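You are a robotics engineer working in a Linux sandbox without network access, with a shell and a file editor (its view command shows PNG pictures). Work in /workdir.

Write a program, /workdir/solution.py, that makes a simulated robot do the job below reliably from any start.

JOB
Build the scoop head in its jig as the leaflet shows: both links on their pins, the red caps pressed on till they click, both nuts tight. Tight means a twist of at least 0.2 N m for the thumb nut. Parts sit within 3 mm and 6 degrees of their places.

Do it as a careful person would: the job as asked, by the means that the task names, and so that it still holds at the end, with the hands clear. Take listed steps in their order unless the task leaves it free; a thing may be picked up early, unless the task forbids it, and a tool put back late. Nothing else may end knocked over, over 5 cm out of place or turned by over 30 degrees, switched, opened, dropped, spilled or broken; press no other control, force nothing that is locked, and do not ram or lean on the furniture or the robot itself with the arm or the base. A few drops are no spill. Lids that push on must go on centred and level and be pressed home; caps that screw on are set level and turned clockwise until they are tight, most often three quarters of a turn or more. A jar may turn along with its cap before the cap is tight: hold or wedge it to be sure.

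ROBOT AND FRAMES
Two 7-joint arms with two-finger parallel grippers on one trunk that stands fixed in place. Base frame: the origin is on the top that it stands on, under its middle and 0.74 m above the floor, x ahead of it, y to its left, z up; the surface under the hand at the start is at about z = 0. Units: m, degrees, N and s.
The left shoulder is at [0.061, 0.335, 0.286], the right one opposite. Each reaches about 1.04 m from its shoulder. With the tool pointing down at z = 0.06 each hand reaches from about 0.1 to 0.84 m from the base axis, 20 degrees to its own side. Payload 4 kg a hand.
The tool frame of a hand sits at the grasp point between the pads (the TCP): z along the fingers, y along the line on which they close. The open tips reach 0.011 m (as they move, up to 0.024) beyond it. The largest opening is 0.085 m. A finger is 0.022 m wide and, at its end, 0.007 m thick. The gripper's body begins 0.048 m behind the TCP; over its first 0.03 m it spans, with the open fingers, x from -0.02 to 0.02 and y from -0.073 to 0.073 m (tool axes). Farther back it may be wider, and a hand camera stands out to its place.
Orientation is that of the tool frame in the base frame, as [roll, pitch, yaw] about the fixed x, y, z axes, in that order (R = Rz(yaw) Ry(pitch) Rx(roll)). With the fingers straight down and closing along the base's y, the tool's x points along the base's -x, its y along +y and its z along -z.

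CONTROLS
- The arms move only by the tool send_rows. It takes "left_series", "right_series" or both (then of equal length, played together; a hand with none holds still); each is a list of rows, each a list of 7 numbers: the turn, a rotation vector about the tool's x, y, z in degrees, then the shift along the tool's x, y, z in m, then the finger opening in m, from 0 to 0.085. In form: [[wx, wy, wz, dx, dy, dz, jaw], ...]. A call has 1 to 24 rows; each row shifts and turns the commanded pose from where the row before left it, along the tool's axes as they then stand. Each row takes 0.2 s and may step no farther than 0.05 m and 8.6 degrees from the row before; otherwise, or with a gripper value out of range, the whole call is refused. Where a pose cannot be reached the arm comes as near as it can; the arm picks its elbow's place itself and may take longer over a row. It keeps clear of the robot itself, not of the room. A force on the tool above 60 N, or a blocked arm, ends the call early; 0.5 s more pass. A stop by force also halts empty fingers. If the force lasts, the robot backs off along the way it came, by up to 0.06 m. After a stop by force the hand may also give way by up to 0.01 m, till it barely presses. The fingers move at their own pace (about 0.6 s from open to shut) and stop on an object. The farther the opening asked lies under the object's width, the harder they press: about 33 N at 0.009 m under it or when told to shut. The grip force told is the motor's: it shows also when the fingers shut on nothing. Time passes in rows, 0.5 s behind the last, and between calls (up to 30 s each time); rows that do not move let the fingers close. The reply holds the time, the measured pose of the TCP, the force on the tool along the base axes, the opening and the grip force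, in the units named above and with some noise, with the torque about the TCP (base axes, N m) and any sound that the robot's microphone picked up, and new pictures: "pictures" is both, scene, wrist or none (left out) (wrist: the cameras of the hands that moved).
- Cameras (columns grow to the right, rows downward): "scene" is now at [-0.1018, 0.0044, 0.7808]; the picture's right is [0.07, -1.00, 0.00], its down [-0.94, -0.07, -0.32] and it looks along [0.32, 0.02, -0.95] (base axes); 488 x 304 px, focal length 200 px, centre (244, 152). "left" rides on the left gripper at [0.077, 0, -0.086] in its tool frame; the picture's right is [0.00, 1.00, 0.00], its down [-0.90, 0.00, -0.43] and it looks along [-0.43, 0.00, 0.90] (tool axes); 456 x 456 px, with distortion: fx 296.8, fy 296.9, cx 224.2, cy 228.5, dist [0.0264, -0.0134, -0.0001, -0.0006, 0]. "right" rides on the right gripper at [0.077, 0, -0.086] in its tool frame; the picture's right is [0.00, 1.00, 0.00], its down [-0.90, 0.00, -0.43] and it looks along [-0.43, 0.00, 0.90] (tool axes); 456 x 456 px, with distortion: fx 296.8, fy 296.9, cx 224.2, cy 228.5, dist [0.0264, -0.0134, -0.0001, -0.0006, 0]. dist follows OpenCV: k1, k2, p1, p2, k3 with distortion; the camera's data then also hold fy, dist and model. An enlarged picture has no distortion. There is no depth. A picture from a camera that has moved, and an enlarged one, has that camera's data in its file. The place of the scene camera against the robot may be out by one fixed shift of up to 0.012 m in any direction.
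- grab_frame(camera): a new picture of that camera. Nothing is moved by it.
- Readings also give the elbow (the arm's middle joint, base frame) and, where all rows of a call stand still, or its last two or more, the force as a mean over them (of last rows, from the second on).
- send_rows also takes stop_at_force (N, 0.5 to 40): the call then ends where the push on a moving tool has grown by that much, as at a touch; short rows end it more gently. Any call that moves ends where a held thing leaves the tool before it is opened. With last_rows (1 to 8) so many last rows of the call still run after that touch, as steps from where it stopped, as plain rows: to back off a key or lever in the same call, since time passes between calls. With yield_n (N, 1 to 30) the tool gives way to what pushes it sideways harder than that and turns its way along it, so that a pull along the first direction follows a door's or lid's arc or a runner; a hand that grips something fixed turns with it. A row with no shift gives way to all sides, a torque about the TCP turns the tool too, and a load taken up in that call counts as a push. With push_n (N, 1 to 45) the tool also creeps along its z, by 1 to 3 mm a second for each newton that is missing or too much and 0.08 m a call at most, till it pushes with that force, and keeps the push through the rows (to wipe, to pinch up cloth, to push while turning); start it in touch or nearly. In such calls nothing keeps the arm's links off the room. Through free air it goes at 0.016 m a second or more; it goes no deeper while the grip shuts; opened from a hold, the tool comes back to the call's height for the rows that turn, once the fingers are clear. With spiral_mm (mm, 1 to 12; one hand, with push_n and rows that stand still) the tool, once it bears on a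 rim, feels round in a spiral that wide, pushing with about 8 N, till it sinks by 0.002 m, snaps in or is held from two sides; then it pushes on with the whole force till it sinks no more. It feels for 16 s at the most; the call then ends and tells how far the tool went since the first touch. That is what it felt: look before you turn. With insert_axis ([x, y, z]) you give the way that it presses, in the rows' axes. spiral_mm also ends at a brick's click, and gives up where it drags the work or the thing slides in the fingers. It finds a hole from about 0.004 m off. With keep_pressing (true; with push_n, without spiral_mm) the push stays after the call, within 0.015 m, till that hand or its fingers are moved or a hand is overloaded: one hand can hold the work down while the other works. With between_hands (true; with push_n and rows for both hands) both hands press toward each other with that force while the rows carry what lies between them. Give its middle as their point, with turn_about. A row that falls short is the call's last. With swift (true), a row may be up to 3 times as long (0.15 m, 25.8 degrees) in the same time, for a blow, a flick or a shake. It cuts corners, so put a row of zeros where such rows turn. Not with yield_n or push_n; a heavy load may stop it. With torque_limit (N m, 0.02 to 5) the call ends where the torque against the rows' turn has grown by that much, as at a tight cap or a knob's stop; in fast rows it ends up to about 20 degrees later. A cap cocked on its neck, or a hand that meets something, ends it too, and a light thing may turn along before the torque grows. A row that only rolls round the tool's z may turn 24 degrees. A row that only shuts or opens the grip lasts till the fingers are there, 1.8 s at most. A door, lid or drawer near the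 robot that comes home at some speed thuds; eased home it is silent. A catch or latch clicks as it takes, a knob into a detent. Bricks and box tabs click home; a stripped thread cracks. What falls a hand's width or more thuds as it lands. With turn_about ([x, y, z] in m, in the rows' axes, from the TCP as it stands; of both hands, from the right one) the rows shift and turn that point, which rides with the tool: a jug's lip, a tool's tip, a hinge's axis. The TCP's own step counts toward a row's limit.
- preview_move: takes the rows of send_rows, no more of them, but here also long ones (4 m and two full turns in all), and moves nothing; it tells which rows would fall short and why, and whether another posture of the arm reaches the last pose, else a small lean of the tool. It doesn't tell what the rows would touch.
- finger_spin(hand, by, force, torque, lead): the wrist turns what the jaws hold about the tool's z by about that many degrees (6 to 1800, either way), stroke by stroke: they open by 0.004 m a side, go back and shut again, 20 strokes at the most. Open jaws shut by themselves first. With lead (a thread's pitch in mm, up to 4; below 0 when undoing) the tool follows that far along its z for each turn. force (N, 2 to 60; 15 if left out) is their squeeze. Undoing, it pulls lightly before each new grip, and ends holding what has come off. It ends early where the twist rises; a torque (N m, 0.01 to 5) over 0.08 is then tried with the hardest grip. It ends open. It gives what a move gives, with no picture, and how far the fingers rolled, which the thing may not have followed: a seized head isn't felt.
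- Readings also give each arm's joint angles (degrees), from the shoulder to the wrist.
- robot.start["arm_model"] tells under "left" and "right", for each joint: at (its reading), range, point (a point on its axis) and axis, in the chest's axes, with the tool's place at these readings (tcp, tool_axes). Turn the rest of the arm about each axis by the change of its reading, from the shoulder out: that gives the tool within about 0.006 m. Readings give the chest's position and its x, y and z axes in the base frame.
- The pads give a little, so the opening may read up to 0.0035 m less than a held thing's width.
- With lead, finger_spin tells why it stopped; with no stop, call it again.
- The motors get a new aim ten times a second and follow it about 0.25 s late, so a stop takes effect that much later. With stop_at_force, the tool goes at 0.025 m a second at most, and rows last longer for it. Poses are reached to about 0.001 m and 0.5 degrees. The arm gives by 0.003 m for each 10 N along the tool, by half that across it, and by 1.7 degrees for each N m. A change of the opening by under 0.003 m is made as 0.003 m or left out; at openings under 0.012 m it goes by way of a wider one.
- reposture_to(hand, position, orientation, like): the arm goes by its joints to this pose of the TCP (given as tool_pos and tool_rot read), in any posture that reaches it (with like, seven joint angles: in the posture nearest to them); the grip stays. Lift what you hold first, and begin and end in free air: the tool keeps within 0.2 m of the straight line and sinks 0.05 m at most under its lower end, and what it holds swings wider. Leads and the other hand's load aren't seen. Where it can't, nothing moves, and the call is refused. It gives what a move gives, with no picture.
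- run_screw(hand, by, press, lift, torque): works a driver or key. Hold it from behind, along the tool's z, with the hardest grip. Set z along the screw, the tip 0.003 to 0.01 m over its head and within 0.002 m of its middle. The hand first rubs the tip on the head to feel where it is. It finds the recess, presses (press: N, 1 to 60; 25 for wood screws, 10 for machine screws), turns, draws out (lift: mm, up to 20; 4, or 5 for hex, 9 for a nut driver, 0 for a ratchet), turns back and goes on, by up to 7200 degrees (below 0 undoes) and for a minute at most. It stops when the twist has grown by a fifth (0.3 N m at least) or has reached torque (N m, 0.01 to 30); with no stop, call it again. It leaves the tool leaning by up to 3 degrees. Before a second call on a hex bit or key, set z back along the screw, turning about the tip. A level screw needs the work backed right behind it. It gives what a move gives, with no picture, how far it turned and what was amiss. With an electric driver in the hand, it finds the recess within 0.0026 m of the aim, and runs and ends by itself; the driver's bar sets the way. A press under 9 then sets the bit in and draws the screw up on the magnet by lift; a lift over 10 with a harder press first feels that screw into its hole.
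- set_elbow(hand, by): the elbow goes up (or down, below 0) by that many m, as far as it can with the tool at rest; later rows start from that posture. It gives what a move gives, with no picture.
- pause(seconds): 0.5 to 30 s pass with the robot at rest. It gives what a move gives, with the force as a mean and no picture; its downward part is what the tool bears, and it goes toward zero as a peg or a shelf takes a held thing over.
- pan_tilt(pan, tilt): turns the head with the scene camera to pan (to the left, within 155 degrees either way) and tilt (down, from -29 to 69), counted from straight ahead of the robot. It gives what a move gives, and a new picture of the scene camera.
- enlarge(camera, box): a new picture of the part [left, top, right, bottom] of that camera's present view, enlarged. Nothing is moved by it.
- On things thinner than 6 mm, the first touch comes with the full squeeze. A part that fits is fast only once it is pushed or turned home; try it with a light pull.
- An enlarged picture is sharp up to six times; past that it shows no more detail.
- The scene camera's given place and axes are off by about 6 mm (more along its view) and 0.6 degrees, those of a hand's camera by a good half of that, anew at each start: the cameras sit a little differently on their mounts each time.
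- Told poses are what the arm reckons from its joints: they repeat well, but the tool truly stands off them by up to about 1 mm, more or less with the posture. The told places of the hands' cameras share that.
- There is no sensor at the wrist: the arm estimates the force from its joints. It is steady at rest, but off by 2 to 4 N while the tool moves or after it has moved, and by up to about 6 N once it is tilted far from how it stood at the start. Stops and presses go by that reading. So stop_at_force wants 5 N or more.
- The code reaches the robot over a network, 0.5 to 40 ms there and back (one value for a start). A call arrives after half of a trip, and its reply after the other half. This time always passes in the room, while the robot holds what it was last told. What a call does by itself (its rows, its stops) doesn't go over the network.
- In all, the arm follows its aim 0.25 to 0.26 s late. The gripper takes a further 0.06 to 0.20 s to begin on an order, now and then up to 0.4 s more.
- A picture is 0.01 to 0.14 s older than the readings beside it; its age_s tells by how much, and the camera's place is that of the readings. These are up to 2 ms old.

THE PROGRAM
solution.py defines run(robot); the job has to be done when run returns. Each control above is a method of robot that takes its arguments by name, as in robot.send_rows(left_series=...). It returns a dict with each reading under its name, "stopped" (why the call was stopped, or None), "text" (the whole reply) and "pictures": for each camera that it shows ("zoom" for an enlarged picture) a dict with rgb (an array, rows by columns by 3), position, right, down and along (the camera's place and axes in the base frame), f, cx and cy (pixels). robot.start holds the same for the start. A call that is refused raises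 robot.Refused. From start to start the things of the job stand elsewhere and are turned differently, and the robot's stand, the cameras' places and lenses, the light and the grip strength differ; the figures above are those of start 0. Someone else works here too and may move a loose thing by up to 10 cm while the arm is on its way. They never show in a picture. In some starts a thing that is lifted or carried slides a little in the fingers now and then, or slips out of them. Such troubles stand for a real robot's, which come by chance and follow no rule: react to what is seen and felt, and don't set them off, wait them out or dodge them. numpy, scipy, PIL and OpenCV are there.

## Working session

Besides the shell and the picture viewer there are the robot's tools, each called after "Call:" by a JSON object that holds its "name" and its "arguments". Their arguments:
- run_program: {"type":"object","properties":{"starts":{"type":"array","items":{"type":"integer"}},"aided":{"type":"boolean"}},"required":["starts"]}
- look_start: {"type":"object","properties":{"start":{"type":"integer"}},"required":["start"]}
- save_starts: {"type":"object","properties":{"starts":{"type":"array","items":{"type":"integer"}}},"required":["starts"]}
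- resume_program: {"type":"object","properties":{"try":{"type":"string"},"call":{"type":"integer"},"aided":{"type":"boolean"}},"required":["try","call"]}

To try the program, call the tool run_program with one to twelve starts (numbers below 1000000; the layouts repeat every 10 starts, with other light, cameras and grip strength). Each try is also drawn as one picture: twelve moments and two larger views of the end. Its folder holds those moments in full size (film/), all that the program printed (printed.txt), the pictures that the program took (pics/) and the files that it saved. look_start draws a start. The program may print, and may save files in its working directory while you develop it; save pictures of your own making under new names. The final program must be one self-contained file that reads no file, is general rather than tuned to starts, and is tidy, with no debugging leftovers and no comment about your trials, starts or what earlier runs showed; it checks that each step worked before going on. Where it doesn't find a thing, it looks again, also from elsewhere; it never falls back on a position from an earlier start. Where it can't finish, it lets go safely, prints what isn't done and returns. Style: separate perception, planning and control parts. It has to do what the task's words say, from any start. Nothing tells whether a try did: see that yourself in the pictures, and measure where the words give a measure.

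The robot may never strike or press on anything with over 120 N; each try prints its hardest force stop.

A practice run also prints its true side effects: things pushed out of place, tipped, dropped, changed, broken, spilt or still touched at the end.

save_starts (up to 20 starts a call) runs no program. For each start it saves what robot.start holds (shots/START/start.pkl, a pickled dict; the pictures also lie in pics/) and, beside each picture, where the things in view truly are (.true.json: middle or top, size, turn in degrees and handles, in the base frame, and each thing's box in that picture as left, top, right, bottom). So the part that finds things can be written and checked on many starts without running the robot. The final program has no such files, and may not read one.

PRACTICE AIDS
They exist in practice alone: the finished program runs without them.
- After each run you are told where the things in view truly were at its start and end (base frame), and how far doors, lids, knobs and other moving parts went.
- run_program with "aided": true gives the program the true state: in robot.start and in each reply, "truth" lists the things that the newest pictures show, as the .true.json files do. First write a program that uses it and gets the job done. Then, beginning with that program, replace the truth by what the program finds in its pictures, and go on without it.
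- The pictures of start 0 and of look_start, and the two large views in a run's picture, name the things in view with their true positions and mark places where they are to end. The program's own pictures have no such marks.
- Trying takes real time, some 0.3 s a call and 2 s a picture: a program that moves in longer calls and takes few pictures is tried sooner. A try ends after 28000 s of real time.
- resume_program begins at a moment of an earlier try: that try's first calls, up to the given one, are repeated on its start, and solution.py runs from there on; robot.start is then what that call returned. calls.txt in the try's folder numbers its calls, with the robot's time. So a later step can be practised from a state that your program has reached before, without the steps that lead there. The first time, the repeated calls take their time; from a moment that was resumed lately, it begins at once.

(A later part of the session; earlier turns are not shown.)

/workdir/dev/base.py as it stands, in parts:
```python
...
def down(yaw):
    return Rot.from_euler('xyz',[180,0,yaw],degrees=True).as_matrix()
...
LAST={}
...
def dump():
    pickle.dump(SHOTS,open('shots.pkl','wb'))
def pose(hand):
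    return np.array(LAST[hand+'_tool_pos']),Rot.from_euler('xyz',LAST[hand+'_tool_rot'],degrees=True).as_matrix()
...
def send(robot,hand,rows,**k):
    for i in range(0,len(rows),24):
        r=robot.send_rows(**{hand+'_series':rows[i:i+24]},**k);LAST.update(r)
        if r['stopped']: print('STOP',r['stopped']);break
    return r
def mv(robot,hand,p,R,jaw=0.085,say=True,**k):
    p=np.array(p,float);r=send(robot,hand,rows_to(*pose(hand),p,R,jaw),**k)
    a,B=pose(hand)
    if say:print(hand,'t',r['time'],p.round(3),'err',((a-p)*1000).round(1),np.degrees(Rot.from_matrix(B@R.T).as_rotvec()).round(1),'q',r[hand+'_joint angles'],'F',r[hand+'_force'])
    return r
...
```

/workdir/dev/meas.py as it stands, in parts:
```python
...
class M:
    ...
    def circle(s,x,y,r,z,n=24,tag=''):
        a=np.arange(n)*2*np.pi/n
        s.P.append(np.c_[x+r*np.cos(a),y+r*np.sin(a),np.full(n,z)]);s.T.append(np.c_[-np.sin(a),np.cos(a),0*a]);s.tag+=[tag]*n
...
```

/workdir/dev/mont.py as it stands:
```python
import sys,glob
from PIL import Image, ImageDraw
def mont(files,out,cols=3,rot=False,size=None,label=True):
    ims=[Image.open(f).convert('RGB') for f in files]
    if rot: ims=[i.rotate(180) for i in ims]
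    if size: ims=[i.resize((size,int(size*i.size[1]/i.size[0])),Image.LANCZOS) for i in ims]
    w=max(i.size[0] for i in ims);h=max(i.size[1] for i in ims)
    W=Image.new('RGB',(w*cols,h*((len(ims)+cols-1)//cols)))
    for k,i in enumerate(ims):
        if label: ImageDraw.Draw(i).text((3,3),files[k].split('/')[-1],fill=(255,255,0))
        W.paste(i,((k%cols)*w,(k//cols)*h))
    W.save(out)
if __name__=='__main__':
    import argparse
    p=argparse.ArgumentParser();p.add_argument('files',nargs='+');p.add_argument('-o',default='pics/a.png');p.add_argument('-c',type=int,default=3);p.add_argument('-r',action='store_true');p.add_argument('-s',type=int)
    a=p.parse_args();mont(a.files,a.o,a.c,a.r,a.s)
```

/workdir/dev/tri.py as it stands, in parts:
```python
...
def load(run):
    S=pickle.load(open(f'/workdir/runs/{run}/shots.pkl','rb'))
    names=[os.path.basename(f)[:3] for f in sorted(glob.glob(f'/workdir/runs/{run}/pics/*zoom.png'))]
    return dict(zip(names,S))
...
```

Call:
{"name": "run_program", "arguments": {"starts": [0]}}

```text
start 0: the program ran to its end; ended at 124 s after 113 calls; force stops 0; side effects: none; picture: runs/008_start0/film.png
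truly, at the start (base frame, m): scoop jaw middle [0.278, 0.311, 0.029], turned -98.0 degrees; scoop jaw middle [0.003, -0.108, 0.029], turned -117.0 degrees; link middle [0.212, -0.262, 0.019], turned -94.0 degrees; slider middle [0.367, 0.056, 0.009], turned -160.0 degrees; cover plate middle [0.258, -0.123, 0.004], turned -117.0 degrees; pin cap middle [0.336, 0.169, 0.007], turned -156.0 degrees; thumb nut middle [0.394, 0.396, 0.009], turned -18.0 degrees; pin cap middle [0.236, -0.092, 0.015], turned 13.0 degrees; thumb nut middle [0.413, -0.381, 0.009], turned -111.0 degrees; scoop leaflet middle [0.559, 0.092, 0.133], turned -94.0 degrees; parts board middle [0.181, 0.483, 0.009], turned -70.0 degrees; insulating tape middle [0.622, 0.545, 0.01], turned -90.0 degrees
truly, at the end (base frame, m): scoop jaw middle [0.278, 0.311, 0.029], turned -98.0 degrees; scoop jaw middle [0.003, -0.108, 0.029], turned -117.0 degrees; link middle [0.212, -0.262, 0.019], turned -94.0 degrees; slider middle [0.367, 0.056, 0.009], turned -160.0 degrees; cover plate middle [0.258, -0.123, 0.004], turned -117.0 degrees; thumb nut middle [0.394, 0.396, 0.009], turned -18.0 degrees; thumb nut middle [0.413, -0.381, 0.009], turned -111.0 degrees; parts board middle [0.269, -0.265, 0.009], turned -94.0 degrees; scoop leaflet middle [0.559, 0.092, 0.133], turned -94.0 degrees; safety goggles middle [0.592, -0.365, 0.037], turned -105.0 degrees; parts board middle [0.181, 0.483, 0.009], turned -70.0 degrees; insulating tape middle [0.622, 0.545, 0.01], turned -90.0 degrees
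e force on the tool changed by as much as was asked; the commanded pose now lies on the row's line, as far along as the tool got 99.7 [0.3797, -0.12, 0.0237] [-1.3, 0.2, 3.3] 0.0265
time: 99.7
left_tool_pos: [0.3977, 0.4983, 0.3344]
left_tool_rot: [179.9, 0.0, 180.0]
left_force: [0.1, 0.0, 0.1]
left_torque: [-0.01, 0.01, -0.01]
left_width: 0.0851
left_gripper_force: 0.0
left_joint angles: [14.3, 11.4, 50.6, 92.4, -8.9, 80.4, -142.8]
left_elbow: [0.147, 0.316, 0.6969]
right_tool_pos: [0.3797, -0.12, 0.0237]
right_tool_rot: [179.9, -0.1, 60.0]
right_force: [-1.3, 0.2, 3.3]
right_torque: [0.02, -0.25, 0.11]
right_width: 0.0265
right_gripper_force: 0.0
right_joint angles: [46.4, 38.0, 18.5, 119.4, -26.1, 26.3, 52.0]
right_elbow: [0.244, -0.1449, 0.616]
right joints allow a turn about the tool's z of: [270.0, -210.0]
chest position: [-0.0, -0.0001, 0.2858]
chest axes: [[1.0, 0.0, 0.0], [0.0, 1.0, 0.0], [0.0, 0.0, 1.0]]
head pan, tilt: [4.3, 71.2]
stopped in row 5 (right hand): the force on the tool changed by as much as was asked; the commanded pose now lies on the row's line, as far along as the tool got
    [0.3797, -0.12, 0.0237] [-1.5, 0.0, 5.0]
    [0.3797, -0.12, 0.0237] [-1.9, -0.3, 7.4]
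    [0.3797, -0.12, 0.0237] [-2.4, -0.6, 9.8]
    [0.3797, -0.12, 0.0236] [-3.0, -1.0, 12.3]
    [0.3798, -0.12, 0.0236] [-3.2, -1.4, 14.7]
    [0.3798, -0.12, 0.0236] [-3.0, -0.9, 12.4]
    [0.3797, -0.12, 0.0237] [-2.5, -0.6, 10.0]
    [0.3797, -0.12, 0.0237] [-2.1, -0.3, 7.5]
    [0.3797, -0.12, 0.0237] [-1.5, 0.1, 5.2]
    [0.3797, -0.1201, 0.0237] [-1.4, 0.1, 2.5]
    [0.3798, -0.1198, 0.0249] [-0.4, -1.3, 2.0]
    [0.3797, -0.1198, 0.0259] [0.3, 0.3, -0.2]
    [0.3797, -0.1198, 0.0268] [-1.3, -0.1, 0.6]
STOP stopped in row 5 (right hand): the force on the tool changed by as much as was asked; the commanded pose now lies on the row's line, as far along as the tool got
0.012 stopped in row 5 (right hand): the force on the tool changed by as much as was asked; the commanded pose now lies on the row's line, as far along as the tool got 119.0 [0.3798, -0.1201, 0.0242] [-0.8, 0.8, 2.1] 0.0121
STOP stopped in row 5 (right hand): the force on the tool changed by as much as was asked; the commanded pose now lies on the row's line, as far along as the tool got
0.0 stopped in row 5 (right hand): the force on the tool changed by as much as was asked; the commanded pose now lies on the row's line, as far along as the tool got 123.7 [0.3799, -0.1202, 0.0241] [0.2, 0.5, 1.4] 0.0
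```

```bash
cd /workdir; grep -v -E "^(left_|chest|head)" runs/008_start0/printed.txt | cut -c1-200
```

```text
right t 1.6 [0.33 0.   0.17] err [0.2 0.  0.2] [ 0.2 -0.2  0. ] q [54.3, 24.3, 5.2, 102.8, -2.6, 52.7, 102.0] F [0.8, -0.9, 0.4]
right t 2.3 [0.33 0.   0.15] err [-0.1 -0.5 -0.4] [-0.3  0.2 -0. ] q [53.9, 26.5, 4.7, 103.9, -2.7, 50.1, 102.1] F [-1.9, 0.7, 2.1]
0.003 0 [0.4 0.6 0.1] [0.24 0.21 0.1 ]
0.003 1 [-0.7  0.  -0.6] [-0.29 -0.3   0.1 ]
0.003 2 [0.6 0.3 0. ] [0.24 0.21 0.1 ]
0.003 3 [-0.2 -0.2  0.8] [-0.05 -0.09 -0.4 ]
0.008 0 [ 0.2  0.3 -0.7] [-0.05 -0.09  0.1 ]
0.008 1 [ 0.2 -0.6  0.2] [-0.05 -0.09  0.1 ]
0.008 2 [-0.6  0.4  0.2] [-0.05 -0.09  0.1 ]
0.008 3 [-0.2 -0.3 -0.3] [-0.11  0.41 -0.4 ]
  down [-0.1 -0.5 -3.3] [-0.11  0.41 -0.4 ] [0.4, -0.1, 1.1]
  down [ 0.2 -0.4 -5.2] [-0.11  0.41 -0.4 ] [-1.5, -0.6, 1.8]
  down [ 0.2 -0.2 -8.9] [-0.11  0.41 -0.4 ] [0.6, -1.1, 1.8]
  down [  0.2  -0.1 -12. ] [-0.11  0.41 -0.4 ] [1.4, 0.7, 1.9]
  down [  0.2   0.  -15.6] [-0.11  0.41 -0.4 ] [-1.4, 0.4, 2.0]
  down [  0.2  -0.2 -17.9] [-0.11  0.41 -0.4 ] [1.3, 0.4, 1.8]
  side [  0.2  -0.2 -17.8] [0.9, 0.2, 2.2]
  side [  0.2  -0.2 -17.8] [1.0, 0.2, 2.2]
  side [  1.3   0.1 -17.6] [-0.5, 0.5, 0.3]
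  side [  1.2   0.  -17.6] [-0.5, 0.6, 0.4]
  side [  2.1  -0.1 -17.7] [0.2, -0.1, -0.8]
  side [  2.   -0.2 -17.9] [0.2, -0.1, -0.8]
  side [  2.   -0.2 -17.8] [0.2, -0.1, -0.7]
  side [  2.9   0.  -18. ] [-1.5, 0.7, -0.9]
  wait [  2.9   0.  -18. ] [-1.5, 0.7, -0.8]
right t 27.8 [0.23 0.19 0.18] err [-1.3 -0.2  0.8] [-0.1 -0.1  0. ] q [82.6, 38.6, 19.3, 76.3, -12.8, 67.3, 27.7] F [1.3, 0.4, 0.9]
right t 28.5 [0.23 0.19 0.16] err [ 0.6 -0.4 -0.2] [0.3 0.1 0.2] q [82.0, 39.6, 18.5, 78.5, -13.3, 63.7, 28.5] F [-0.8, -0.9, 0.9]
0.003 0 [-0.1  0.3  0.4] [-0.1 -0.   0.2]
0.003 1 [-0.  -0.5 -0.4] [ 0.2 -0.  -0.2]
0.003 2 [-0.   0.5 -0.4] [ 0.2 -0.  -0.2]
0.003 3 [-0.   0.  -0.2] [-0.3 -0.   0.3]
0.008 0 [0.2 0.1 0.1] [ 0.1  0.1 -0.2]
0.008 1 [-0.1 -0.2  0.1] [ 0.1  0.1 -0.2]
0.008 2 [-0.   0.4  0.5] [-0.3 -0.4  0.4]
0.008 3 [-0.  -0.1 -0.2] [ 0.1  0.2 -0.1]
  down [-0.2 -0.4 -3. ] [ 0.1  0.1 -0.1] [0.7, 0.2, 1.4]
  down [ 0.1 -0.3 -6.6] [ 0.1  0.1 -0.1] [0.1, 0.5, 1.4]
  down [-0.  -0.3 -8.5] [ 0.1  0.1 -0.1] [0.0, 1.9, 0.2]
  down [  0.1  -0.4 -12.1] [ 0.1  0.1 -0.1] [-1.7, 1.0, 1.4]
  down [ -0.3  -0.2 -15.3] [ 0.1  0.1 -0.1] [-0.1, 0.8, 1.6]
  down [ -0.2  -0.1 -18.6] [ 0.1  0.1 -0.1] [-0.9, 0.7, 1.6]
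  side [ -0.1   0.  -18.1] [-1.0, 0.7, 1.6]
  side [ -0.1   0.  -18.2] [-1.0, 0.6, 1.6]
  side [  1.   -0.1 -18.1] [0.5, 1.4, 1.0]
  side [  1.   -0.1 -18.2] [0.5, 1.5, 1.0]
  side [  1.   -0.1 -18.1] [0.6, 1.4, 1.0]
  side [  2.    0.1 -18.1] [-0.2, 0.1, 0.3]
  side [  2.    0.  -18.2] [-0.2, 0.2, 0.4]
  side [  1.9   0.1 -18.1] [-0.2, 0.2, 0.3]
  wait [  1.9   0.1 -18.2] [-0.1, 0.2, 0.3]
right t 55.0 [0.23 0.06 0.17] err [-0.2  0.   0.9] [ 0.1  0.1 -0. ] q [97.4, 28.9, 45.1, 103.7, -24.2, 57.4, -42.4] F [1.4, 0.1, 0.5]
right t 55.7 [0.23 0.06 0.15] err [ 0.3 -1.  -0.3] [-0.   0.2  0.2] q [96.0, 30.7, 43.6, 105.4, -25.8, 54.4, -40.8] F [-0.3, 0.2, 0.5]
0.003 0 [-0.1  0.2 -0.3] [-0.  -0.3 -0.4]
0.003 1 [0.1 0.6 0.2] [-0.   0.1  0.2]
0.003 2 [ 0.4 -0.1  0.1] [-0.   0.1  0.2]
0.003 3 [-0.4  0.1 -0.3] [ 0.   0.1 -0.3]
0.008 0 [0.4 0.2 0.2] [-0.1 -0.4  0.2]
0.008 1 [-0.2 -0.1 -0.5] [-0.2  0.1  0.2]
0.008 2 [-0.4 -0.3  0.6] [ 0.3  0.1 -0.3]
0.008 3 [0.7 0.  0. ] [-0.2  0.1  0.2]
  down [ 0.3 -0.4 -3.4] [-0.2  0.1  0.1] [0.5, -0.1, 1.7]
  down [ 0.5 -0.1 -6.7] [-0.2  0.1  0.1] [0.0, -0.4, 2.3]
  down [ 0.5  0.  -9. ] [-0.2  0.1  0.1] [-0.3, 1.4, 0.2]
  down [  0.5   0.  -12.6] [-0.2  0.1  0.1] [-0.6, 1.4, 1.4]
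  down [  0.8   0.3 -14.8] [-0.2  0.1  0.2] [-0.5, 1.4, 1.7]
  down [  0.7   0.6 -18.6] [-0.2  0.1  0.2] [-1.4, -0.2, 2.3]
  side [  0.6   0.7 -18.3] [-1.4, -0.2, 2.3]
  side [  0.6   0.7 -18.3] [-1.3, -0.2, 2.3]
  side [  0.6   0.7 -18.3] [-1.4, -0.2, 2.4]
  side [  1.8  -0.2 -18.6] [-0.8, 1.1, 1.9]
  side [  1.8  -0.1 -18.5] [-0.8, 1.2, 1.9]
  side [  1.8  -0.2 -18.6] [-0.8, 1.1, 1.9]
  side [  2.8  -0.1 -18.3] [0.4, 1.5, 1.7]
  side [  2.8  -0.2 -18.5] [0.3, 1.4, 1.7]
  wait [  2.8  -0.2 -18.4] [0.3, 1.4, 1.7]
right t 81.2 [ 0.38 -0.12  0.15] err [-0.8 -0.7  1. ] [ 0.4 -0.3 -0.2] q [56.1, 22.7, 30.7, 113.4, -15.8, 47.4, 43.2] F [0.0, 0.7, 0.5]
STOP stopped in row 7 (right hand): the force on the tool changed by as much as was asked; the commanded pose now lies on the row's line, as far along as the tool got
0.085 stopped in row 7 (right hand): the force on the tool changed by as much as was asked; the commanded pose now lies on the row's line, as far along as the tool got 85.5 [0.3792, -0.12, 0.0111] [-0
STOP stopped in row 6 (right hand): the force on the tool changed by as much as was asked; the commanded pose now lies on the row's line, as far along as the tool got
0.056 stopped in row 6 (right hand): the force on the tool changed by as much as was asked; the commanded pose now lies on the row's line, as far along as the tool got 90.3 [0.38, -0.1198, 0.0199] [-0
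STOP stopped in row 5 (right hand): the force on the tool changed by as much as was asked; the commanded pose now lies on the row's line, as far along as the tool got
0.046 stopped in row 5 (right hand): the force on the tool changed by as much as was asked; the commanded pose now lies on the row's line, as far along as the tool got 95.0 [0.3806, -0.12, 0.022] [-1.
STOP stopped in row 5 (right hand): the force on the tool changed by as much as was asked; the commanded pose now lies on the row's line, as far along as the tool got
0.026 stopped in row 5 (right hand): the force on the tool changed by as much as was asked; the commanded pose now lies on the row's line, as far along as the tool got 99.7 [0.3797, -0.12, 0.0237] [-1
time: 99.7
right_tool_pos: [0.3797, -0.12, 0.0237]
right_tool_rot: [179.9, -0.1, 60.0]
right_force: [-1.3, 0.2, 3.3]
right_torque: [0.02, -0.25, 0.11]
right_width: 0.0265
right_gripper_force: 0.0
right_joint angles: [46.4, 38.0, 18.5, 119.4, -26.1, 26.3, 52.0]
right_elbow: [0.244, -0.1449, 0.616]
right joints allow a turn about the tool's z of: [270.0, -210.0]
stopped in row 5 (right hand): the force on the tool changed by as much as was asked; the commanded pose now lies on the row's line, as far along as the tool got
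    [0.3797, -0.12, 0.0237] [-1.5, 0.0, 5.0]
    [0.3797, -0.12, 0.0237] [-1.9, -0.3, 7.4]
    [0.3797, -0.12, 0.0237] [-2.4, -0.6, 9.8]
    [0.3797, -0.12, 0.0236] [-3.0, -1.0, 12.3]
    [0.3798, -0.12, 0.0236] [-3.2, -1.4, 14.7]
    [0.3798, -0.12, 0.0236] [-3.0, -0.9, 12.4]
    [0.3797, -0.12, 0.0237] [-2.5, -0.6, 10.0]
    [0.3797, -0.12, 0.0237] [-2.1, -0.3, 7.5]
    [0.3797, -0.12, 0.0237] [-1.5, 0.1, 5.2]
    [0.3797, -0.1201, 0.0237] [-1.4, 0.1, 2.5]
    [0.3798, -0.1198, 0.0249] [-0.4, -1.3, 2.0]
    [0.3797, -0.1198, 0.0259] [0.3, 0.3, -0.2]
    [0.3797, -0.1198, 0.0268] [-1.3, -0.1, 0.6]
STOP stopped in row 5 (right hand): the force on the tool changed by as much as was asked; the commanded pose now lies on the row's line, as far along as the tool got
0.012 stopped in row 5 (right hand): the force on the tool changed by as much as was asked; the commanded pose now lies on the row's line, as far along as the tool got 119.0 [0.3798, -0.1201, 0.0242] 
STOP stopped in row 5 (right hand): the force on the tool changed by as much as was asked; the commanded pose now lies on the row's line, as far along as the tool got
0.0 stopped in row 5 (right hand): the force on the tool changed by as much as was asked; the commanded pose now lies on the row's line, as far along as the tool got 123.7 [0.3799, -0.1202, 0.0241] [0
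```

```bash
cd /workdir; cat dev/base.py > solution.py; cat >> solution.py <<'EOF'
def run(robot):
    np.set_printoptions(precision=2,suppress=True,linewidth=200)
    LAST.update(robot.start);H='right';out={}
    mv(robot,H,[0.3,0.0,0.15],down(120),say=False)
    for name,row,n in (('x',[0,0,0,1e-4,0,0],30),('-x',[0,0,0,-1e-4,0,0],20),('y',[0,0,0,0,1e-4,0],30),('z',[0,0,0,0,0,1e-4],30),('wx',[.05,0,0,0,0,0],24),('wy',[0,.05,0,0,0,0],24),('wz',[0,0,.05,0,0,0],24),('Z',[0,0,0,0,0,1e-3],24)):
        p0,R0=pose(H);L=[]
        for i in range(n):
            send(robot,H,[row+[0.085]]);p,R=pose(H);L.append([*(R0.T@(p-p0)*1000),*np.degrees(Rot.from_matrix(R0.T@R).as_rotvec()),*p*1000,*LAST[H+'_joint angles']])
        out[name]=np.array(L)
    pickle.dump(out,open('q.pkl','wb'))
EOF
```

```text
(no output)
```

Call:
{"name": "run_program", "arguments": {"starts": [0]}}

```text
start 0: the program ran to its end; ended at 153 s after 207 calls; force stops 0; side effects: none; picture: runs/009_start0/film.png
truly, at the start (base frame, m): scoop jaw middle [0.278, 0.311, 0.029], turned -98.0 degrees; scoop jaw middle [0.003, -0.108, 0.029], turned -117.0 degrees; link middle [0.212, -0.262, 0.019], turned -94.0 degrees; slider middle [0.367, 0.056, 0.009], turned -160.0 degrees; cover plate middle [0.258, -0.123, 0.004], turned -117.0 degrees; pin cap middle [0.336, 0.169, 0.007], turned -156.0 degrees; thumb nut middle [0.394, 0.396, 0.009], turned -18.0 degrees; pin cap middle [0.236, -0.092, 0.015], turned 13.0 degrees; thumb nut middle [0.413, -0.381, 0.009], turned -111.0 degrees; scoop leaflet middle [0.559, 0.092, 0.133], turned -94.0 degrees; parts board middle [0.181, 0.483, 0.009], turned -70.0 degrees; insulating tape middle [0.622, 0.545, 0.01], turned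 -90.0 degrees
truly, at the end (base frame, m): scoop jaw middle [0.278, 0.311, 0.029], turned -98.0 degrees; scoop jaw middle [0.003, -0.108, 0.029], turned -117.0 degrees; link middle [0.212, -0.262, 0.019], turned -94.0 degrees; slider middle [0.367, 0.056, 0.009], turned -160.0 degrees; cover plate middle [0.258, -0.123, 0.004], turned -117.0 degrees; thumb nut middle [0.394, 0.396, 0.009], turned -18.0 degrees; pin cap middle [0.236, -0.092, 0.015], turned 13.0 degrees; thumb nut middle [0.413, -0.381, 0.009], turned -111.0 degrees; scoop leaflet middle [0.559, 0.092, 0.133], turned -94.0 degrees; parts board middle [0.269, -0.265, 0.009], turned -94.0 degrees; parts board middle [0.181, 0.483, 0.009], turned -70.0 degrees; insulating tape middle [0.622, 0.545, 0.01], turned -90.0 degrees
```

```bash
cd /workdir; python3 - <<'EOF'
import pickle,numpy as np
np.set_printoptions(precision=1,suppress=True,linewidth=200)
o=pickle.load(open('runs/009_start0/q.pkl','rb'))
for k,L in o.items():
    print(k);last=np.zeros(6)
    for i,r in enumerate(L):
        if abs(r[:6]-last).max()>0.25 or i==0: print('  ',i+1,r[:6],r[6:9],r[9:]);last=r[:6]
EOF
```

```text
x
   1 [-0.2 -0.1 -0.4  0.  -0.  -0.2] [300.2  -0.1 150.1] [ 60.4  24.3   9.3 107.7  -5.5  48.3  71.9]
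   3 [ 0.4  0.5 -0.2  0.  -0.  -0.2] [300.4   0.7 149.9] [ 60.5  24.4   9.3 107.6  -5.4  48.4  71.8]
   13 [ 1.   0.3 -0.2  0.  -0.  -0.2] [300.    1.1 149.9] [ 60.5  24.4   9.3 107.6  -5.4  48.4  71.7]
   18 [ 1.9  1.  -0.3 -0.1  0.1 -0.2] [300.1   2.2 150. ] [ 60.6  24.5   9.2 107.4  -5.4  48.4  71.6]
   19 [ 2.   0.7 -0.1  0.  -0.  -0.2] [299.8   2.2 149.8] [ 60.6  24.5   9.2 107.4  -5.4  48.4  71.6]
   22 [ 2.7 -0.1 -0.5  0.  -0.  -0.2] [298.8   2.4 150.2] [ 60.7  24.4   9.2 107.6  -5.4  48.4  71.5]
   29 [ 3.3  0.1 -0.1  0.  -0.  -0.2] [298.6   3.  149.8] [ 60.8  24.5   9.2 107.4  -5.4  48.5  71.4]
-x
   1 [0. 0. 0. 0. 0. 0.] [298.7   3.  149.8] [ 60.8  24.5   9.2 107.4  -5.4  48.4  71.4]
   4 [-0.8 -0.2 -0.2  0.   0.   0. ] [298.9   2.2 150. ] [ 60.7  24.4   9.2 107.6  -5.4  48.4  71.5]
   14 [-2.  -0.3 -0.1  0.   0.   0. ] [299.5   1.1 149.9] [ 60.5  24.4   9.2 107.6  -5.4  48.4  71.6]
   15 [-1.5 -0.4 -0.1  0.   0.   0. ] [299.1   1.5 149.9] [ 60.6  24.4   9.2 107.6  -5.4  48.4  71.6]
   20 [-2.1 -0.5 -0.   0.   0.   0. ] [299.3   0.9 149.8] [ 60.5  24.4   9.2 107.7  -5.4  48.3  71.7]
y
   1 [0. 0. 0. 0. 0. 0.] [299.3   0.9 149.8] [ 60.5  24.4   9.2 107.7  -5.4  48.3  71.7]
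   3 [-0.6  1.   0.1  0.   0.   0. ] [300.4   0.9 149.7] [ 60.4  24.4   9.2 107.6  -5.4  48.4  71.8]
   8 [-0.1  1.2  0.2  0.   0.   0. ] [300.4   1.4 149.6] [ 60.4  24.5   9.1 107.5  -5.4  48.4  71.7]
   15 [-0.8  2.1  0.1  0.   0.   0. ] [301.5   1.2 149.7] [ 60.2  24.5   9.1 107.4  -5.4  48.5  71.9]
   18 [ 0.3  2.3 -0.2  0.   0.   0. ] [301.2   2.3 150. ] [ 60.3  24.6   9.1 107.2  -5.4  48.5  71.7]
   26 [-0.1  3.4  0.1  0.   0.   0. ] [302.3   2.5 149.7] [ 60.2  24.7   9.1 107.1  -5.4  48.6  71.9]
z
   1 [0. 0. 0. 0. 0. 0.] [302.2   2.5 149.7] [ 60.2  24.7   9.1 107.1  -5.4  48.6  71.9]
   7 [-0.2 -0.1  1.4  0.   0.   0. ] [302.2   2.3 148.3] [ 60.2  24.8   9.1 107.2  -5.4  48.4  71.9]
   18 [0.  0.1 2.3 0.  0.  0. ] [302.3   2.6 147.4] [ 60.2  24.9   9.  107.3  -5.4  48.2  71.9]
   28 [-0.1  0.1  3.1  0.   0.   0. ] [302.3   2.5 146.6] [ 60.1  25.    9.  107.4  -5.4  48.   71.9]
wx
   1 [0. 0. 0. 0. 0. 0.] [302.4   2.5 146.7] [ 60.1  25.    9.  107.4  -5.4  48.   71.9]
   10 [ 0.   0.1 -0.   0.2 -0.4  0. ] [302.5   2.6 146.7] [ 60.5  25.2   9.2 106.9  -5.1  48.5  71.4]
   12 [-0.   0.2 -0.2  0.6 -0.2  0. ] [302.6   2.6 146.9] [ 60.1  25.4   9.  106.6  -5.4  49.   71.9]
   13 [ 0.   0.1  0.1  0.6 -0.2  0. ] [302.5   2.6 146.6] [ 60.   25.4   9.  106.6  -5.5  49.   71.9]
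   24 [ 0.   0.4 -0.   1.1 -0.  -0. ] [302.7   2.7 146.7] [ 59.6  25.6   8.8 106.3  -5.8  49.5  72.4]
wy
   1 [-0.  -0.1  0.1  0.   0.   0. ] [302.6   2.6 146.6] [ 59.6  25.6   8.8 106.3  -5.8  49.5  72.4]
   12 [-0.2 -0.2  0.2 -0.2  0.5 -0. ] [302.6   2.4 146.5] [ 59.2  25.4   8.6 106.7  -6.2  49.   72.9]
   21 [ 0.1 -0.2  0.2  0.   1.2 -0.1] [302.5   2.7 146.5] [ 58.4  25.4   8.2 106.7  -6.9  49.   73.9]
   22 [-0.2 -0.1  0.1  0.   1.1 -0. ] [302.7   2.5 146.6] [ 58.4  25.4   8.2 106.7  -6.9  49.   73.8]
wz
   1 [0. 0. 0. 0. 0. 0.] [302.7   2.5 146.6] [ 58.4  25.4   8.2 106.7  -6.9  49.   73.8]
   2 [-0.1  0.1 -0.  -0.   0.   0.5] [302.8   2.5 146.6] [ 58.5  25.4   8.3 106.7  -7.   49.   73.4]
   12 [-0.4  0.   0.1 -0.   0.   1. ] [302.9   2.2 146.5] [ 58.5  25.4   8.4 106.7  -7.   48.9  73. ]
   23 [-0.2 -0.1  0.2 -0.   0.   1.5] [302.7   2.3 146.4] [ 58.6  25.4   8.5 106.8  -7.1  48.9  72.5]
Z
   1 [0. 0. 0. 0. 0. 0.] [302.7   2.3 146.4] [ 58.6  25.4   8.5 106.8  -7.1  48.9  72.5]
   2 [ 0.7 -0.7  1.4  0.   0.   0. ] [301.7   2.6 145. ] [ 58.7  25.5   8.5 107.   -7.1  48.6  72.5]
   3 [ 0.8 -0.4  2.4  0.   0.   0. ] [301.9   2.8 144. ] [ 58.7  25.6   8.4 107.   -7.1  48.5  72.5]
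   4 [ 0.6 -0.7  3.5  0.   0.   0. ] [301.7   2.5 142.9] [ 58.6  25.7   8.4 107.1  -7.1  48.3  72.5]
   5 [ 0.6 -0.9  4.6  0.   0.   0. ] [301.5   2.5 141.8] [ 58.6  25.8   8.4 107.2  -7.2  48.1  72.5]
   6 [ 0.5 -0.8  5.7  0.   0.   0. ] [301.6   2.4 140.7] [ 58.6  25.9   8.3 107.3  -7.2  47.9  72.5]
   7 [0.  0.2 7.  0.  0.  0. ] [302.7   2.5 139.4] [ 58.4  26.    8.3 107.3  -7.2  47.8  72.7]
   8 [ 0.7 -1.   7.9  0.   0.   0. ] [301.3   2.5 138.5] [ 58.5  26.    8.3 107.5  -7.2  47.5  72.6]
   9 [ 0.2 -0.3  8.7  0.   0.   0. ] [302.1   2.4 137.7] [ 58.4  26.2   8.3 107.4  -7.3  47.5  72.6]
   10 [ 0.2 -0.4  9.6  0.   0.   0. ] [302.    2.4 136.8] [ 58.5  26.2   8.2 107.5  -7.3  47.3  72.6]
   11 [ 0.4 -0.3 10.7  0.   0.   0. ] [301.9   2.6 135.7] [ 58.4  26.4   8.2 107.6  -7.3  47.1  72.7]
   12 [ 0.3 -0.4 11.9  0.   0.   0. ] [301.8   2.5 134.5] [ 58.4  26.5   8.2 107.7  -7.3  46.9  72.7]
   13 [ 0.4 -0.5 13.   0.   0.   0. ] [301.7   2.6 133.4] [ 58.4  26.6   8.1 107.8  -7.3  46.7  72.7]
   14 [ 0.3 -0.5 14.   0.   0.   0. ] [301.7   2.5 132.4] [ 58.4  26.7   8.1 107.9  -7.3  46.5  72.7]
   15 [ 0.1 -0.3 15.2  0.   0.   0. ] [301.9   2.4 131.2] [ 58.3  26.8   8.1 108.   -7.4  46.3  72.7]
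   17 [ 0.4  0.1 16.3  0.   0.   0. ] [302.1   2.9 130.1] [ 58.3  26.9   8.  108.   -7.4  46.1  72.8]
   18 [ 0.2 -0.  17.5  0.   0.   0. ] [302.1   2.6 128.9] [ 58.3  27.1   8.  108.1  -7.4  45.9  72.8]
   19 [ 0.2 -0.2 18.6  0.   0.   0. ] [301.9   2.6 127.8] [ 58.2  27.2   8.  108.2  -7.4  45.7  72.8]
   20 [ 0.4 -0.4 19.8  0.   0.   0. ] [301.6   2.7 126.6] [ 58.2  27.3   7.9 108.2  -7.5  45.5  72.8]
   21 [ 0.2 -0.2 20.9  0.   0.   0. ] [301.8   2.6 125.5] [ 58.2  27.4   7.9 108.3  -7.5  45.3  72.8]
   22 [ 0.2 -0.2 21.8  0.   0.   0. ] [301.8   2.6 124.6] [ 58.2  27.5   7.9 108.4  -7.5  45.1  72.9]
   23 [ 0.3 -0.3 23.1  0.   0.   0. ] [301.6   2.6 123.3] [ 58.2  27.6   7.8 108.5  -7.5  45.   72.9]
   24 [ 0.1  0.1 23.8  0.   0.   0. ] [302.    2.7 122.6] [ 58.1  27.7   7.8 108.5  -7.5  44.8  72.9]
```

Call:
{"name": "save_starts", "arguments": {"starts": [10,11,12,13,14,15,16,17,18,19,20,21,22,23,24,25,26,27,28,29]}}

```text
shots/10: start.pkl, pics/000_scene.true.json, pics/000_right.true.json, pics/000_left.true.json
shots/11: start.pkl, pics/000_scene.true.json, pics/000_right.true.json, pics/000_left.true.json
shots/12: start.pkl, pics/000_scene.true.json, pics/000_right.true.json, pics/000_left.true.json
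shots/13: start.pkl, pics/000_scene.true.json, pics/000_right.true.json, pics/000_left.true.json
shots/14: start.pkl, pics/000_scene.true.json, pics/000_right.true.json, pics/000_left.true.json
shots/15: start.pkl, pics/000_scene.true.json, pics/000_right.true.json, pics/000_left.true.json
shots/16: start.pkl, pics/000_scene.true.json, pics/000_right.true.json, pics/000_left.true.json
shots/17: start.pkl, pics/000_scene.true.json, pics/000_right.true.json, pics/000_left.true.json
shots/18: start.pkl, pics/000_scene.true.json, pics/000_right.true.json, pics/000_left.true.json
shots/19: start.pkl, pics/000_scene.true.json, pics/000_right.true.json, pics/000_left.true.json
shots/20: start.pkl, pics/000_scene.true.json, pics/000_right.true.json, pics/000_left.true.json
shots/21: start.pkl, pics/000_scene.true.json, pics/000_right.true.json, pics/000_left.true.json
shots/22: start.pkl, pics/000_scene.true.json, pics/000_right.true.json, pics/000_left.true.json
shots/23: start.pkl, pics/000_scene.true.json, pics/000_right.true.json, pics/000_left.true.json
shots/24: start.pkl, pics/000_scene.true.json, pics/000_right.true.json, pics/000_left.true.json
shots/25: start.pkl, pics/000_scene.true.json, pics/000_right.true.json, pics/000_left.true.json
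shots/26: start.pkl, pics/000_scene.true.json, pics/000_right.true.json, pics/000_left.true.json
shots/27: start.pkl, pics/000_scene.true.json, pics/000_right.true.json, pics/000_left.true.json
shots/28: start.pkl, pics/000_scene.true.json, pics/000_right.true.json, pics/000_left.true.json
shots/29: start.pkl, pics/000_scene.true.json, pics/000_right.true.json, pics/000_left.true.json
```

```bash
cd /workdir
python3 - <<'EOF'
import pickle,numpy as np,cv2
ims=[]
for s in range(10):
    st=pickle.load(open(f'shots/{s}/start.pkl','rb'));p=st['pictures']['scene']
    X,Y=np.meshgrid(np.arange(1.2,-.6,-.005),np.arange(1.,-1.1,-.005),indexing='ij')
    d=np.dstack([X,Y,0*X])-p['position'];z=d@p['along']
    im=cv2.remap(p['rgb'],(p['cx']+p['f']*(d@p['right'])/z).astype('f4'),(p['cy']+p['f']*(d@p['down'])/z).astype('f4'),1)
    for x,y in((0,0),(.06,.33),(.06,-.33)):cv2.circle(im,(int((1-y)/.005),int((1.2-x)/.005)),9,(255,0,0))
    ims.append(im)
ims+=[ims[0]*0]*2
cv2.imwrite('pics/a.png',np.vstack([np.hstack(ims[i:i+4]) for i in(0,4,8)])[...,::-1])
EOF
python3 dev/mont.py shots/[12][0-9]/pics/000_scene.png -c 4 -s 400 -o pics/b.png
```

```text
(no output)
```

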